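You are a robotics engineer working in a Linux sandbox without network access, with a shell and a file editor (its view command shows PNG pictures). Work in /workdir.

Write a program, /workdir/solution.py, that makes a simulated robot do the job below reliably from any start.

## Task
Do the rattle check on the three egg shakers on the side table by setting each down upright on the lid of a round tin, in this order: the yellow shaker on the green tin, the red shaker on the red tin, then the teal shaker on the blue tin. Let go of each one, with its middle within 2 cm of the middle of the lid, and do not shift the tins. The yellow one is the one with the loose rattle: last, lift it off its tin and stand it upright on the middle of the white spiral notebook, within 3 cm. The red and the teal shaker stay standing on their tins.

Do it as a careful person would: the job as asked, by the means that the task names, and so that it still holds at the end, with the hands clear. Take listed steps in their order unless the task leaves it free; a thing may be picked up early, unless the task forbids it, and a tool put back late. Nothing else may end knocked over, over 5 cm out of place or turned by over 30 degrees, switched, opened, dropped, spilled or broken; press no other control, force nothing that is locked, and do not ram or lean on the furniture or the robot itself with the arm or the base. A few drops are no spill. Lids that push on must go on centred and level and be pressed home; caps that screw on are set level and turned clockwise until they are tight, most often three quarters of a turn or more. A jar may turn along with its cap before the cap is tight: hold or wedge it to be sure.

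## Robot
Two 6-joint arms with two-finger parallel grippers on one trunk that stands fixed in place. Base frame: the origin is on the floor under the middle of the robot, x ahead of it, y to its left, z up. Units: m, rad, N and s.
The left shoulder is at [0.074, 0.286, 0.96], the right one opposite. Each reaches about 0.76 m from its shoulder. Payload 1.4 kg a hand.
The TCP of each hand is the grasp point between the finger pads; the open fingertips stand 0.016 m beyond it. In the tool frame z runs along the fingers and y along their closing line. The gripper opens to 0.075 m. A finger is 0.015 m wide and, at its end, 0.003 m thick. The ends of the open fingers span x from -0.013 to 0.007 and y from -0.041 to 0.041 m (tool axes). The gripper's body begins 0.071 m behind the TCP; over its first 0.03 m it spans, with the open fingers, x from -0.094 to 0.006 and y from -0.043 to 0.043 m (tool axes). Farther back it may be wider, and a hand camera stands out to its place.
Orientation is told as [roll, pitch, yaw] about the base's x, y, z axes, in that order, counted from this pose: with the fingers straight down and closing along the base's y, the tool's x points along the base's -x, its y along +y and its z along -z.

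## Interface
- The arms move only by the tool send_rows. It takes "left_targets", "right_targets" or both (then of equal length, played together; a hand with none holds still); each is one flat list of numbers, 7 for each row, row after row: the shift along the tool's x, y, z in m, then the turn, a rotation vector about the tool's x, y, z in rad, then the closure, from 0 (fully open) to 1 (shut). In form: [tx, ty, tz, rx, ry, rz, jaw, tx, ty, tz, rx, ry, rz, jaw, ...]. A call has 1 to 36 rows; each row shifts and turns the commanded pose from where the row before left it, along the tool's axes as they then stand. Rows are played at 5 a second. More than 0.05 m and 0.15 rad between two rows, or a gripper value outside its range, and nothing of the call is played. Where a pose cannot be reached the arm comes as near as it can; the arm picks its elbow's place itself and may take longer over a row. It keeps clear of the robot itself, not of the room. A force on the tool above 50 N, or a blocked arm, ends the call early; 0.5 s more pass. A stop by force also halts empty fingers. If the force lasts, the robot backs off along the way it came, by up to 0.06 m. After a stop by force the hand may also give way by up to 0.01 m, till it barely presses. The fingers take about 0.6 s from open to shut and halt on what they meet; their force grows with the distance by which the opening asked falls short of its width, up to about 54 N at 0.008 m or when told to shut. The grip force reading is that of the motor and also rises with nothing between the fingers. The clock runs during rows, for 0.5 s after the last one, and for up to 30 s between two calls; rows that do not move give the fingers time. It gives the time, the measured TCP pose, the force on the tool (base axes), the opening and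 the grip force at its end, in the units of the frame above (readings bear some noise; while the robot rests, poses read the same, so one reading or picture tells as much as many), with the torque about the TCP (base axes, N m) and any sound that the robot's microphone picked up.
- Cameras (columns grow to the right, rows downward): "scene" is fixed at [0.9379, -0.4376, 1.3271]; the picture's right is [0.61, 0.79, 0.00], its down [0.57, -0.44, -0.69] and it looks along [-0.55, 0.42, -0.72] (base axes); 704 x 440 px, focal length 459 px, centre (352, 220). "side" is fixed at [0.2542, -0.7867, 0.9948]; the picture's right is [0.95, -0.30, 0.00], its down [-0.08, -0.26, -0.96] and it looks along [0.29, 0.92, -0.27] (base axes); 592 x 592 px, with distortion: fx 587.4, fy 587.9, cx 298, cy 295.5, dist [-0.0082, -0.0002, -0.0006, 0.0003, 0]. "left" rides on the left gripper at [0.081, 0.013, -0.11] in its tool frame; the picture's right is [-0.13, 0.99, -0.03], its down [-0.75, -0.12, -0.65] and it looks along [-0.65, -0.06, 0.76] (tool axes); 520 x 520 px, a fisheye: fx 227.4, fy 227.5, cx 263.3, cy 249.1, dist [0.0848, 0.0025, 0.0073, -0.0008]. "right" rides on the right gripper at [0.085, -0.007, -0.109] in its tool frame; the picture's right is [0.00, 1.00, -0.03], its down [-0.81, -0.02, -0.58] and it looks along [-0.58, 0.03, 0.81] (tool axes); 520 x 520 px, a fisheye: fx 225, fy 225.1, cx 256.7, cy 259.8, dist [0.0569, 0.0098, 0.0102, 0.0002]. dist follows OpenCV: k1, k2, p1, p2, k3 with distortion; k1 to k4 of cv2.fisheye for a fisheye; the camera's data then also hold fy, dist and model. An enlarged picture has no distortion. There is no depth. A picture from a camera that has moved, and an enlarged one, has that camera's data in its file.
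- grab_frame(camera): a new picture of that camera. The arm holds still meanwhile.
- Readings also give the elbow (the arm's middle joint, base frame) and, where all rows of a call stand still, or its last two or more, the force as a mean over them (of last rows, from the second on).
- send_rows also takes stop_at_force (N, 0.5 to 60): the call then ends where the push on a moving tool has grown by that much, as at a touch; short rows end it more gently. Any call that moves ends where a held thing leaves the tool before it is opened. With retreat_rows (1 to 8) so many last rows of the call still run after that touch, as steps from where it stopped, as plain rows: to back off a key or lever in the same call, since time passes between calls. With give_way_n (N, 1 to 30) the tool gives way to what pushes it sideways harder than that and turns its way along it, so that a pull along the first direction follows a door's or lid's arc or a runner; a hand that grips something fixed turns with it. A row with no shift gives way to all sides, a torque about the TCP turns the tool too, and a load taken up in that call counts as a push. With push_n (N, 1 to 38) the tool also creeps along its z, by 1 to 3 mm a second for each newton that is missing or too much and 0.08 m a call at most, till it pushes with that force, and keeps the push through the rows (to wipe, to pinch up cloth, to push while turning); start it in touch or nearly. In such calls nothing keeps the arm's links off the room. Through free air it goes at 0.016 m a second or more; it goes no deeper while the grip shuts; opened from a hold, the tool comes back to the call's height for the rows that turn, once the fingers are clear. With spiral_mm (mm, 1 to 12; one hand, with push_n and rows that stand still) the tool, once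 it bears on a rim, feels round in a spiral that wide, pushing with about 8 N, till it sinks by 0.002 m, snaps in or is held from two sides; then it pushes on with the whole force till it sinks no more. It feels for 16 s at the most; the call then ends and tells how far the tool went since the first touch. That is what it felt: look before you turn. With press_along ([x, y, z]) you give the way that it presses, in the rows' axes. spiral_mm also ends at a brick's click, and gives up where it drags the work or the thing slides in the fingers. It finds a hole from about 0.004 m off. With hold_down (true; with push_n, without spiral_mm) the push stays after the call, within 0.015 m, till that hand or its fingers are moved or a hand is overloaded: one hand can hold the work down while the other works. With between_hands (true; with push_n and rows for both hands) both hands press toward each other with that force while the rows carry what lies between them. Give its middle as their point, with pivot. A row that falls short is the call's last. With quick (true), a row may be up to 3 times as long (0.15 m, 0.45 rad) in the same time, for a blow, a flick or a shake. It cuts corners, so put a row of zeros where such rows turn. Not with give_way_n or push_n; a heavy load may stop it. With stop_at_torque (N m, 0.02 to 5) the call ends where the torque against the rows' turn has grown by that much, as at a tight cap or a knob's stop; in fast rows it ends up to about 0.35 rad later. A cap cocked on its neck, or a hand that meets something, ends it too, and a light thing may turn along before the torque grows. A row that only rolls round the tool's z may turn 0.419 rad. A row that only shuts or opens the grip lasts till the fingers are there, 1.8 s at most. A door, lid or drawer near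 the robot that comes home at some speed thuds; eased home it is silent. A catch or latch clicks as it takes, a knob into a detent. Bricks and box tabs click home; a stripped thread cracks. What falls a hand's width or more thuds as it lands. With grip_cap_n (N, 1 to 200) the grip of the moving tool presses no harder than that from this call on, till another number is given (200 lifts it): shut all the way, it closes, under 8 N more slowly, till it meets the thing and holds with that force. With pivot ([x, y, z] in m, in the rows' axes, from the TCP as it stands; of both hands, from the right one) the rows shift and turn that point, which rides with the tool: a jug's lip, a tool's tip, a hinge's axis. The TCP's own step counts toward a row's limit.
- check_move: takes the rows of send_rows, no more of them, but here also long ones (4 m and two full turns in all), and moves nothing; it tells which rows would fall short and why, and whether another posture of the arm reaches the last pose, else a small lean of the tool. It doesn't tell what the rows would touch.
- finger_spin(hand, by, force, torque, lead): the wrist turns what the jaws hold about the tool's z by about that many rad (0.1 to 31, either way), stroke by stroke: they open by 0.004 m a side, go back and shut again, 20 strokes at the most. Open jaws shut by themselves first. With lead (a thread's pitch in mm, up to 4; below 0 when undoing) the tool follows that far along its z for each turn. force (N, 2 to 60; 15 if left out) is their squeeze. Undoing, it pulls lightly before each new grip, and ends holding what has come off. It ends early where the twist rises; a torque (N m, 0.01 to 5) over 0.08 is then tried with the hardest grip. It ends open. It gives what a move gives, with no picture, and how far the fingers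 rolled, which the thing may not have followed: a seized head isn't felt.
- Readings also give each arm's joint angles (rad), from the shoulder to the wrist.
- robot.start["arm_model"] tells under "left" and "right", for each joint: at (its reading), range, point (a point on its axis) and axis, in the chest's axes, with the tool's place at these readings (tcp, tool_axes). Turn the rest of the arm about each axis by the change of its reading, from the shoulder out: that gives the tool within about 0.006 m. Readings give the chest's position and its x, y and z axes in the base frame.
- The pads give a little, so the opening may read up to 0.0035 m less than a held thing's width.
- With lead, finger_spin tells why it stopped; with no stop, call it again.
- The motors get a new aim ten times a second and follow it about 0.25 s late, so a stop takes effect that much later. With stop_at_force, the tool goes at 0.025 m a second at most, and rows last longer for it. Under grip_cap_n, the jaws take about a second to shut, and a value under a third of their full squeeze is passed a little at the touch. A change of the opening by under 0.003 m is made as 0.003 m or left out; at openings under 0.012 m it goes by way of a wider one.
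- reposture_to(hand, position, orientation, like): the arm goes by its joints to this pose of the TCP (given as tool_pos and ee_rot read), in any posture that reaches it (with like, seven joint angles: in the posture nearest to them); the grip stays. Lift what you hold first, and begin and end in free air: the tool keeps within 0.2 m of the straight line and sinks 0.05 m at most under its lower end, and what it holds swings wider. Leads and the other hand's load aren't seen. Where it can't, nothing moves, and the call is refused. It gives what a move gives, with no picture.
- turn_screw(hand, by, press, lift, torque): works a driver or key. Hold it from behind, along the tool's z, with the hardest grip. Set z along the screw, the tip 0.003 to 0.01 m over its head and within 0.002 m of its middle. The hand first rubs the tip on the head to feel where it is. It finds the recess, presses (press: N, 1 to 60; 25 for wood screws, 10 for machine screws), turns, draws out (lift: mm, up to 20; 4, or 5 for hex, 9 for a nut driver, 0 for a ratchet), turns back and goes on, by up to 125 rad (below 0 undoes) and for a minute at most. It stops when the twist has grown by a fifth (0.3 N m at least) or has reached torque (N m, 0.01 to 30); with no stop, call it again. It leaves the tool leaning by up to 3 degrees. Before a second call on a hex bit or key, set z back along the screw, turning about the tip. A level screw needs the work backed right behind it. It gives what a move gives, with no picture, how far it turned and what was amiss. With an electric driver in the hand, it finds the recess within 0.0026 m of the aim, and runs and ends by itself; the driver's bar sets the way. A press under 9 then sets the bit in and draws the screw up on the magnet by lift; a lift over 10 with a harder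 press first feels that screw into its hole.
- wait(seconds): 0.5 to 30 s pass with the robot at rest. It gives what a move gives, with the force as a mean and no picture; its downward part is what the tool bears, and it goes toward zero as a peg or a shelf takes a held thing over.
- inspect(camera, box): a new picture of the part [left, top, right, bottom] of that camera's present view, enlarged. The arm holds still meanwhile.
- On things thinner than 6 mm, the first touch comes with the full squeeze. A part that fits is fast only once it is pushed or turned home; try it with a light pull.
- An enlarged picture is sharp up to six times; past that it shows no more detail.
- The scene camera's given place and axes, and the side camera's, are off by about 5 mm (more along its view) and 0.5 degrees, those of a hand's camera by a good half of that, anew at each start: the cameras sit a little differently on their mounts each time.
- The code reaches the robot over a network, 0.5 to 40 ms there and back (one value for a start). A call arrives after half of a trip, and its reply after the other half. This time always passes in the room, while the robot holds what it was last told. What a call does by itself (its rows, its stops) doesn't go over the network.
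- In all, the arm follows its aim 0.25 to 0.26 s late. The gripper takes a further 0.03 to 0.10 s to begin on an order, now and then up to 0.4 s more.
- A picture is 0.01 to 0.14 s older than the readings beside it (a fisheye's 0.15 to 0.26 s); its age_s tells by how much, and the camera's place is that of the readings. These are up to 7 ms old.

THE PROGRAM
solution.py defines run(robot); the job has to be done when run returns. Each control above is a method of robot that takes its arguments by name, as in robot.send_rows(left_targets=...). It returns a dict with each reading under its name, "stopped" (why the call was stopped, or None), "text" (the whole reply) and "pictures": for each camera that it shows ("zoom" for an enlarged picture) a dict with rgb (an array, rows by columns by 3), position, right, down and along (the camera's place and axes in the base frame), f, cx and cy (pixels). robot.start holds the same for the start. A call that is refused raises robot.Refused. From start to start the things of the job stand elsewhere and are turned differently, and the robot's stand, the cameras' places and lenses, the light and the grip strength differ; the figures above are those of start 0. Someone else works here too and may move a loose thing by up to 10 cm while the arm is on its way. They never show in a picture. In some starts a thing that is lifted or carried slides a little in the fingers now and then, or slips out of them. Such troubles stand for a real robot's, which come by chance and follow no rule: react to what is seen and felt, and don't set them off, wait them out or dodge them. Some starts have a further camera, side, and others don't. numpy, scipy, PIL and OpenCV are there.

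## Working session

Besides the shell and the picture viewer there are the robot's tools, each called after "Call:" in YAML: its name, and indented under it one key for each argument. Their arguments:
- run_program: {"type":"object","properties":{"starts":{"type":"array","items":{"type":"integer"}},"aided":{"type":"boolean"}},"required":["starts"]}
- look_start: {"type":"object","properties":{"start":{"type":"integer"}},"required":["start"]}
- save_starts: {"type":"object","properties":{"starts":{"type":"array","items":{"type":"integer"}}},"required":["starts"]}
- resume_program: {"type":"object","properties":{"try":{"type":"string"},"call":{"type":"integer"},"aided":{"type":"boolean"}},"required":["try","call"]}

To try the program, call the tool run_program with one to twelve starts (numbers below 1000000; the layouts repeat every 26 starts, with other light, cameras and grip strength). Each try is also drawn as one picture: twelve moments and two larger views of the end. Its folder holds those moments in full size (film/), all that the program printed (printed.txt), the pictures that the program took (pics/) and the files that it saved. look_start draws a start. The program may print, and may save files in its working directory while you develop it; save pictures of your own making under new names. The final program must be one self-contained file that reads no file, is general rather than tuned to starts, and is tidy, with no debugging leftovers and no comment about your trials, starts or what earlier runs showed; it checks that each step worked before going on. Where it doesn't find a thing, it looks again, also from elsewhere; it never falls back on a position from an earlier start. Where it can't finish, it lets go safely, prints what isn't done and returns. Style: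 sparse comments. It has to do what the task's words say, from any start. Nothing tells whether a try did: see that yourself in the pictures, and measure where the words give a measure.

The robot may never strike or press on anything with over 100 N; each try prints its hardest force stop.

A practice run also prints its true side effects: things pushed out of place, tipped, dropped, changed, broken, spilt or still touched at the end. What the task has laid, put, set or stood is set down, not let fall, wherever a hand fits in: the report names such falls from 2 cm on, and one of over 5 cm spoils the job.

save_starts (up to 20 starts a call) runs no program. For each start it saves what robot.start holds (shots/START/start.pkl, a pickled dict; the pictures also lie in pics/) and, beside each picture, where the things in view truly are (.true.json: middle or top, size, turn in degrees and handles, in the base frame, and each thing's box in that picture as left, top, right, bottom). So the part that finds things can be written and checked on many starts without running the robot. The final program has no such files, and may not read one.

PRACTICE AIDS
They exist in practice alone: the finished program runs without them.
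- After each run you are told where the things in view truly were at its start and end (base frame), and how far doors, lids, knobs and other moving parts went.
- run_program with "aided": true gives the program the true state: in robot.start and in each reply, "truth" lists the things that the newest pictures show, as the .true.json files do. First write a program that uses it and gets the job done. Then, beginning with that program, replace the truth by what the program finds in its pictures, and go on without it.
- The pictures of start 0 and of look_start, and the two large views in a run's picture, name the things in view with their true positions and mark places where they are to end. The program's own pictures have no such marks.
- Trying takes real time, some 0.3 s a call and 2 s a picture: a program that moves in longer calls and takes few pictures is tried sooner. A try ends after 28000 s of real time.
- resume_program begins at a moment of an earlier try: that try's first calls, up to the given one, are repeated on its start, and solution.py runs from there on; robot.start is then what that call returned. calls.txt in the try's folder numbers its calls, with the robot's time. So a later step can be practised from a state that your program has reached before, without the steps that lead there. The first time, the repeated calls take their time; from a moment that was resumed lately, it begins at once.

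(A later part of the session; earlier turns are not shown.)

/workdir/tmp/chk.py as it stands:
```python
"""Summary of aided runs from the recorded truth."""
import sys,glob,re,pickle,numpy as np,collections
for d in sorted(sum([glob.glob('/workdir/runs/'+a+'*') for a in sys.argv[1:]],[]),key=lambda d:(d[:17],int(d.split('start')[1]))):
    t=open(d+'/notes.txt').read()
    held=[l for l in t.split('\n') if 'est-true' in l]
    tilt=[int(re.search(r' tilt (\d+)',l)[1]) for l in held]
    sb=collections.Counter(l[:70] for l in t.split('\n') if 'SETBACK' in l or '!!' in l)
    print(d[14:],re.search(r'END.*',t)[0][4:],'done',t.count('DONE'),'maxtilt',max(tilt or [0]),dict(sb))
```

Call:
run_program:
  starts: [41,93,114,119,127,36,53,54,55,56,57,59]
  aided: true

```text
start 41: the program ran to its end; ended at 167 s after 120 calls; force stops 0; side effects: none; picture: runs/023_start41/film.png
truly, at the start (base frame, m): egg shaker middle [0.571, -0.168, 0.648], turned 173.0 degrees; flux tin middle [0.65, -0.093, 0.63], turned -174.0 degrees; egg shaker middle [0.675, -0.302, 0.648], turned -13.0 degrees; tip cleaner tin middle [0.724, -0.204, 0.63], turned -85.0 degrees; egg shaker middle [0.597, 0.135, 0.648], turned -44.0 degrees; fader grease tin middle [0.71, 0.014, 0.63], turned 18.0 degrees; spiral notebook middle [0.466, 0.027, 0.625], turned -44.0 degrees
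truly, at the end (base frame, m): egg shaker middle [0.466, 0.023, 0.661], turned -163.0 degrees; flux tin middle [0.651, -0.093, 0.63], turned -174.0 degrees; egg shaker middle [0.722, -0.205, 0.672], turned -3.0 degrees; tip cleaner tin middle [0.725, -0.204, 0.63], turned -85.0 degrees; egg shaker middle [0.698, 0.018, 0.672], turned -49.0 degrees; fader grease tin middle [0.713, 0.012, 0.63], turned 18.0 degrees; spiral notebook middle [0.466, 0.027, 0.625], turned -44.0 degrees
truly, parts that move: booth microphone plug latch turns from 0 (shut) to 11 (open) degrees: -0 at the start, -0 to -0 on the way, -0 at the end

start 93: the program ran to its end; ended at 139 s after 116 calls; force stops 0; side effects: none; picture: runs/023_start93/film.png
truly, at the start (base frame, m): egg shaker middle [0.571, -0.168, 0.648], turned 173.0 degrees; flux tin middle [0.65, -0.093, 0.63], turned -174.0 degrees; egg shaker middle [0.675, -0.302, 0.648], turned -13.0 degrees; tip cleaner tin middle [0.724, -0.204, 0.63], turned -85.0 degrees; egg shaker middle [0.597, 0.135, 0.648], turned -44.0 degrees; fader grease tin middle [0.71, 0.014, 0.63], turned 18.0 degrees; spiral notebook middle [0.466, 0.027, 0.625], turned -44.0 degrees
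truly, at the end (base frame, m): egg shaker middle [0.465, 0.023, 0.661], turned -162.0 degrees; flux tin middle [0.651, -0.093, 0.63], turned -174.0 degrees; egg shaker middle [0.721, -0.205, 0.672], turned -3.0 degrees; tip cleaner tin middle [0.724, -0.204, 0.63], turned -85.0 degrees; egg shaker middle [0.7, 0.019, 0.672], turned -53.0 degrees; fader grease tin middle [0.71, 0.014, 0.63], turned 18.0 degrees; spiral notebook middle [0.466, 0.027, 0.625], turned -44.0 degrees
truly, parts that move: booth microphone plug latch turns from 0 (shut) to 11 (open) degrees: -0 at the start, -0 to -0 on the way, -0 at the end

start 114: the program ran to its end; ended at 152 s after 125 calls; force stops 0; side effects: none; picture: runs/023_start114/film.png
truly, at the start (base frame, m): egg shaker middle [0.509, -0.133, 0.622], turned -113.0 degrees; flux tin middle [0.616, -0.065, 0.604], turned -156.0 degrees; egg shaker middle [0.604, -0.308, 0.622], turned -100.0 degrees; tip cleaner tin middle [0.678, -0.144, 0.604], turned 11.0 degrees; egg shaker middle [0.564, 0.111, 0.622], turned -42.0 degrees; fader grease tin middle [0.697, -0.014, 0.604], turned 85.0 degrees; spiral notebook middle [0.427, -0.005, 0.599], turned -44.0 degrees
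truly, at the end (base frame, m): egg shaker middle [0.426, -0.01, 0.634], turned -95.0 degrees; flux tin middle [0.616, -0.065, 0.604], turned -156.0 degrees; egg shaker middle [0.675, -0.143, 0.644], turned -85.0 degrees; tip cleaner tin middle [0.678, -0.144, 0.604], turned 11.0 degrees; egg shaker middle [0.684, -0.009, 0.644], turned -53.0 degrees; fader grease tin middle [0.697, -0.014, 0.604], turned 85.0 degrees; spiral notebook middle [0.427, -0.005, 0.599], turned -44.0 degrees
truly, parts that move: booth microphone plug latch turns from 0 (shut) to 11 (open) degrees: -0 at the start, -0 to -0 on the way, -0 at the end

start 119: the program ran to its end; ended at 142 s after 116 calls; force stops 0; side effects: none; picture: runs/023_start119/film.png
truly, at the start (base frame, m): egg shaker middle [0.571, -0.168, 0.648], turned 173.0 degrees; flux tin middle [0.65, -0.093, 0.63], turned -174.0 degrees; egg shaker middle [0.675, -0.302, 0.648], turned -13.0 degrees; tip cleaner tin middle [0.724, -0.204, 0.63], turned -85.0 degrees; egg shaker middle [0.597, 0.135, 0.648], turned -44.0 degrees; fader grease tin middle [0.71, 0.014, 0.63], turned 18.0 degrees; spiral notebook middle [0.466, 0.027, 0.625], turned -44.0 degrees
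truly, at the end (base frame, m): egg shaker middle [0.466, 0.024, 0.661], turned -163.0 degrees; flux tin middle [0.65, -0.093, 0.63], turned -174.0 degrees; egg shaker middle [0.72, -0.205, 0.672], turned -3.0 degrees; tip cleaner tin middle [0.725, -0.204, 0.63], turned -85.0 degrees; egg shaker middle [0.704, 0.015, 0.672], turned -71.0 degrees; fader grease tin middle [0.711, 0.013, 0.63], turned 18.0 degrees; spiral notebook middle [0.466, 0.027, 0.625], turned -44.0 degrees; booth microphone plug middle [0.801, -0.32, 0.646], turned -40.0 degrees; booth microphone plug latch middle [0.809, -0.31, 0.638], turned to -0.0 degrees (shut 0.0, open 11.0); earbud case middle [0.933, -0.171, 0.626], turned -46.0 degrees; booth microphone cable middle [0.957, -0.459, 0.801]
truly, parts that move: booth microphone plug latch turns from 0 (shut) to 11 (open) degrees: -0 at the start, -0 to -0 on the way, -0 at the end

start 127: the program ran to its end; ended at 209 s after 159 calls; force stops 0; side effects: none; picture: runs/023_start127/film.png
truly, at the start (base frame, m): egg shaker middle [0.574, -0.133, 0.641], turned 39.0 degrees; flux tin middle [0.643, -0.104, 0.623], turned 97.0 degrees; egg shaker middle [0.69, -0.323, 0.641], turned 115.0 degrees; tip cleaner tin middle [0.738, -0.133, 0.623], turned 51.0 degrees; egg shaker middle [0.601, 0.082, 0.641], turned -113.0 degrees; fader grease tin middle [0.705, 0.029, 0.623], turned -127.0 degrees; spiral notebook middle [0.439, -0.023, 0.618], turned 122.0 degrees
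truly, at the end (base frame, m): egg shaker middle [0.439, -0.023, 0.653], turned 54.0 degrees; flux tin middle [0.644, -0.104, 0.623], turned 97.0 degrees; egg shaker middle [0.729, -0.134, 0.663], turned 140.0 degrees; tip cleaner tin middle [0.742, -0.132, 0.623], turned 51.0 degrees; egg shaker middle [0.697, 0.034, 0.663], turned -118.0 degrees; fader grease tin middle [0.706, 0.029, 0.623], turned -127.0 degrees; spiral notebook middle [0.439, -0.023, 0.618], turned 122.0 degrees
truly, parts that move: booth microphone plug latch turns from 0 (shut) to 11 (open) degrees: -0 at the start, -0 to -0 on the way, -0 at the end

start 36: the program ran to its end; ended at 161 s after 129 calls; force stops 0; side effects: none; picture: runs/023_start36/film.png
truly, at the start (base frame, m): egg shaker middle [0.509, -0.133, 0.622], turned -113.0 degrees; flux tin middle [0.616, -0.065, 0.604], turned -156.0 degrees; egg shaker middle [0.604, -0.308, 0.622], turned -100.0 degrees; tip cleaner tin middle [0.678, -0.144, 0.604], turned 11.0 degrees; egg shaker middle [0.564, 0.111, 0.622], turned -42.0 degrees; fader grease tin middle [0.697, -0.014, 0.604], turned 85.0 degrees; spiral notebook middle [0.427, -0.005, 0.599], turned -44.0 degrees
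truly, at the end (base frame, m): egg shaker middle [0.426, -0.012, 0.634], turned -94.0 degrees; flux tin middle [0.616, -0.065, 0.604], turned -156.0 degrees; egg shaker middle [0.675, -0.142, 0.644], turned -51.0 degrees; tip cleaner tin middle [0.678, -0.144, 0.604], turned 11.0 degrees; egg shaker middle [0.685, -0.008, 0.644], turned -52.0 degrees; fader grease tin middle [0.697, -0.014, 0.604], turned 85.0 degrees; spiral notebook middle [0.427, -0.005, 0.599], turned -44.0 degrees
truly, parts that move: booth microphone plug latch turns from 0 (shut) to 11 (open) degrees: -0 at the start, -0 to -0 on the way, -0 at the end

start 53: the program ran to its end; ended at 156 s after 127 calls; force stops 0; side effects: none; picture: runs/023_start53/film.png
truly, at the start (base frame, m): egg shaker middle [0.44, -0.065, 0.594], turned -48.0 degrees; flux tin middle [0.509, 0.004, 0.577], turned -58.0 degrees; egg shaker middle [0.514, -0.132, 0.594], turned -64.0 degrees; tip cleaner tin middle [0.603, -0.065, 0.577], turned -38.0 degrees; egg shaker middle [0.5, 0.206, 0.594], turned -46.0 degrees; fader grease tin middle [0.598, 0.117, 0.577], turned -32.0 degrees; spiral notebook middle [0.37, 0.089, 0.572], turned -44.0 degrees; booth microphone plug middle [0.671, -0.227, 0.592], turned -54.0 degrees; booth microphone plug latch middle [0.68, -0.22, 0.584], turned to -0.0 degrees (shut 0.0, open 11.0)
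truly, at the end (base frame, m): egg shaker middle [0.365, 0.092, 0.605], turned -79.0 degrees; flux tin middle [0.509, 0.004, 0.577], turned -58.0 degrees; egg shaker middle [0.601, -0.066, 0.615], turned -59.0 degrees; tip cleaner tin middle [0.603, -0.065, 0.577], turned -38.0 degrees; egg shaker middle [0.595, 0.118, 0.615], turned -51.0 degrees; fader grease tin middle [0.598, 0.117, 0.577], turned -32.0 degrees; spiral notebook middle [0.37, 0.089, 0.572], turned -44.0 degrees; booth microphone plug middle [0.671, -0.227, 0.592], turned -54.0 degrees; booth microphone plug latch middle [0.68, -0.22, 0.584], turned to -0.0 degrees (shut 0.0, open 11.0)
truly, parts that move: booth microphone plug latch turns from 0 (shut) to 11 (open) degrees: -0 at the start, -0 to -0 on the way, -0 at the end

start 54: the program ran to its end; ended at 140 s after 114 calls; force stops 0; side effects: none; picture: runs/023_start54/film.png
truly, at the start (base frame, m): egg shaker middle [0.451, -0.043, 0.63], turned -38.0 degrees; flux tin middle [0.531, 0.037, 0.612], turned -51.0 degrees; egg shaker middle [0.56, -0.129, 0.63], turned -50.0 degrees; tip cleaner tin middle [0.649, -0.04, 0.612], turned -46.0 degrees; egg shaker middle [0.512, 0.244, 0.63], turned -42.0 degrees; fader grease tin middle [0.614, 0.143, 0.612], turned -46.0 degrees; spiral notebook middle [0.388, 0.109, 0.607], turned -39.0 degrees; booth microphone plug middle [0.715, -0.205, 0.628], turned -48.0 degrees
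truly, at the end (base frame, m): egg shaker middle [0.385, 0.109, 0.642], turned -34.0 degrees; flux tin middle [0.531, 0.037, 0.612], turned -51.0 degrees; egg shaker middle [0.648, -0.04, 0.652], turned -46.0 degrees; tip cleaner tin middle [0.649, -0.04, 0.612], turned -46.0 degrees; egg shaker middle [0.61, 0.143, 0.652], turned -53.0 degrees; fader grease tin middle [0.614, 0.143, 0.612], turned -46.0 degrees; spiral notebook middle [0.388, 0.109, 0.607], turned -39.0 degrees; booth microphone plug middle [0.715, -0.205, 0.628], turned -48.0 degrees
truly, parts that move: booth microphone plug latch turns from 0 (shut) to 11 (open) degrees: -0 at the start, -0 to -0 on the way, -0 at the end

start 55: the program ran to its end; ended at 143 s after 120 calls; force stops 0; side effects: none; picture: runs/023_start55/film.png
truly, at the start (base frame, m): egg shaker middle [0.446, -0.037, 0.657], turned -64.0 degrees; flux tin middle [0.543, 0.065, 0.639], turned -54.0 degrees; egg shaker middle [0.529, -0.113, 0.657], turned -62.0 degrees; tip cleaner tin middle [0.646, -0.035, 0.639], turned -46.0 degrees; egg shaker middle [0.526, 0.266, 0.657], turned -47.0 degrees; fader grease tin middle [0.625, 0.162, 0.639], turned -53.0 degrees; spiral notebook middle [0.371, 0.133, 0.633], turned -46.0 degrees
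truly, at the end (base frame, m): egg shaker middle [0.371, 0.13, 0.67], turned -44.0 degrees; flux tin middle [0.543, 0.065, 0.639], turned -54.0 degrees; egg shaker middle [0.647, -0.036, 0.68], turned -57.0 degrees; tip cleaner tin middle [0.646, -0.035, 0.639], turned -46.0 degrees; egg shaker middle [0.623, 0.164, 0.68], turned -57.0 degrees; fader grease tin middle [0.625, 0.162, 0.639], turned -53.0 degrees; spiral notebook middle [0.371, 0.133, 0.633], turned -46.0 degrees
truly, parts that move: booth microphone plug latch turns from 0 (shut) to 11 (open) degrees: -0 at the start, -0 to -0 on the way, -0 at the end

start 56: the program ran to its end; ended at 203 s after 153 calls; force stops 0; side effects: none; picture: runs/023_start56/film.png
truly, at the start (base frame, m): egg shaker middle [0.438, 0.053, 0.655], turned 127.0 degrees; flux tin middle [0.498, 0.131, 0.637], turned 67.0 degrees; egg shaker middle [0.554, -0.12, 0.655], turned 155.0 degrees; tip cleaner tin middle [0.584, 0.016, 0.637], turned 120.0 degrees; egg shaker middle [0.497, 0.297, 0.655], turned 87.0 degrees; fader grease tin middle [0.638, 0.206, 0.637], turned 143.0 degrees; spiral notebook middle [0.34, 0.181, 0.632], turned -36.0 degrees
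truly, at the end (base frame, m): egg shaker middle [0.34, 0.181, 0.668], turned 149.0 degrees; flux tin middle [0.498, 0.131, 0.637], turned 67.0 degrees; egg shaker middle [0.587, 0.016, 0.678], turned 168.0 degrees; tip cleaner tin middle [0.584, 0.016, 0.637], turned 120.0 degrees; egg shaker middle [0.634, 0.207, 0.678], turned 77.0 degrees; fader grease tin middle [0.638, 0.206, 0.637], turned 143.0 degrees; spiral notebook middle [0.34, 0.181, 0.632], turned -36.0 degrees
truly, parts that move: booth microphone plug latch turns from 0 (shut) to 11 (open) degrees: -0 at the start, -0 to -0 on the way, -0 at the end

start 57: the program ran to its end; ended at 138 s after 110 calls; force stops 0; side effects: none; picture: runs/023_start57/film.png
truly, at the start (base frame, m): egg shaker middle [0.478, -0.082, 0.588], turned -46.0 degrees; flux tin middle [0.561, -0.023, 0.572], turned -53.0 degrees; egg shaker middle [0.574, -0.16, 0.588], turned -28.0 degrees; tip cleaner tin middle [0.649, -0.073, 0.572], turned -53.0 degrees; egg shaker middle [0.523, 0.176, 0.588], turned -40.0 degrees; fader grease tin middle [0.626, 0.086, 0.572], turned -55.0 degrees; spiral notebook middle [0.408, 0.047, 0.567], turned -40.0 degrees
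truly, at the end (base frame, m): egg shaker middle [0.405, 0.043, 0.6], turned -26.0 degrees; flux tin middle [0.561, -0.023, 0.572], turned -53.0 degrees; egg shaker middle [0.646, -0.075, 0.609], turned -23.0 degrees; tip cleaner tin middle [0.649, -0.073, 0.572], turned -53.0 degrees; egg shaker middle [0.624, 0.086, 0.609], turned -45.0 degrees; fader grease tin middle [0.626, 0.086, 0.572], turned -55.0 degrees; spiral notebook middle [0.408, 0.047, 0.567], turned -40.0 degrees
truly, parts that move: booth microphone plug latch turns from 0 (shut) to 11 (open) degrees: -0 at the start, -0 to -0 on the way, -0 at the end

start 59: the program ran to its end; ended at 134 s after 111 calls; force stops 0; side effects: none; picture: runs/023_start59/film.png
truly, at the start (base frame, m): egg shaker middle [0.528, -0.088, 0.636], turned -32.0 degrees; flux tin middle [0.593, 0.006, 0.619], turned -58.0 degrees; egg shaker middle [0.611, -0.186, 0.636], turned -46.0 degrees; tip cleaner tin middle [0.694, -0.093, 0.619], turned -39.0 degrees; egg shaker middle [0.569, 0.196, 0.636], turned -42.0 degrees; fader grease tin middle [0.677, 0.111, 0.619], turned -42.0 degrees; spiral notebook middle [0.44, 0.064, 0.614], turned -38.0 degrees
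truly, at the end (base frame, m): egg shaker middle [0.433, 0.064, 0.649], turned -7.0 degrees; flux tin middle [0.593, 0.007, 0.619], turned -58.0 degrees; egg shaker middle [0.697, -0.091, 0.659], turned -41.0 degrees; tip cleaner tin middle [0.699, -0.091, 0.619], turned -39.0 degrees; egg shaker middle [0.676, 0.11, 0.659], turned -47.0 degrees; fader grease tin middle [0.677, 0.111, 0.619], turned -42.0 degrees; spiral notebook middle [0.44, 0.064, 0.614], turned -38.0 degrees
truly, parts that move: booth microphone plug latch turns from 0 (shut) to 11 (open) degrees: -0 at the start, -0 to -0 on the way, -0 at the end
```

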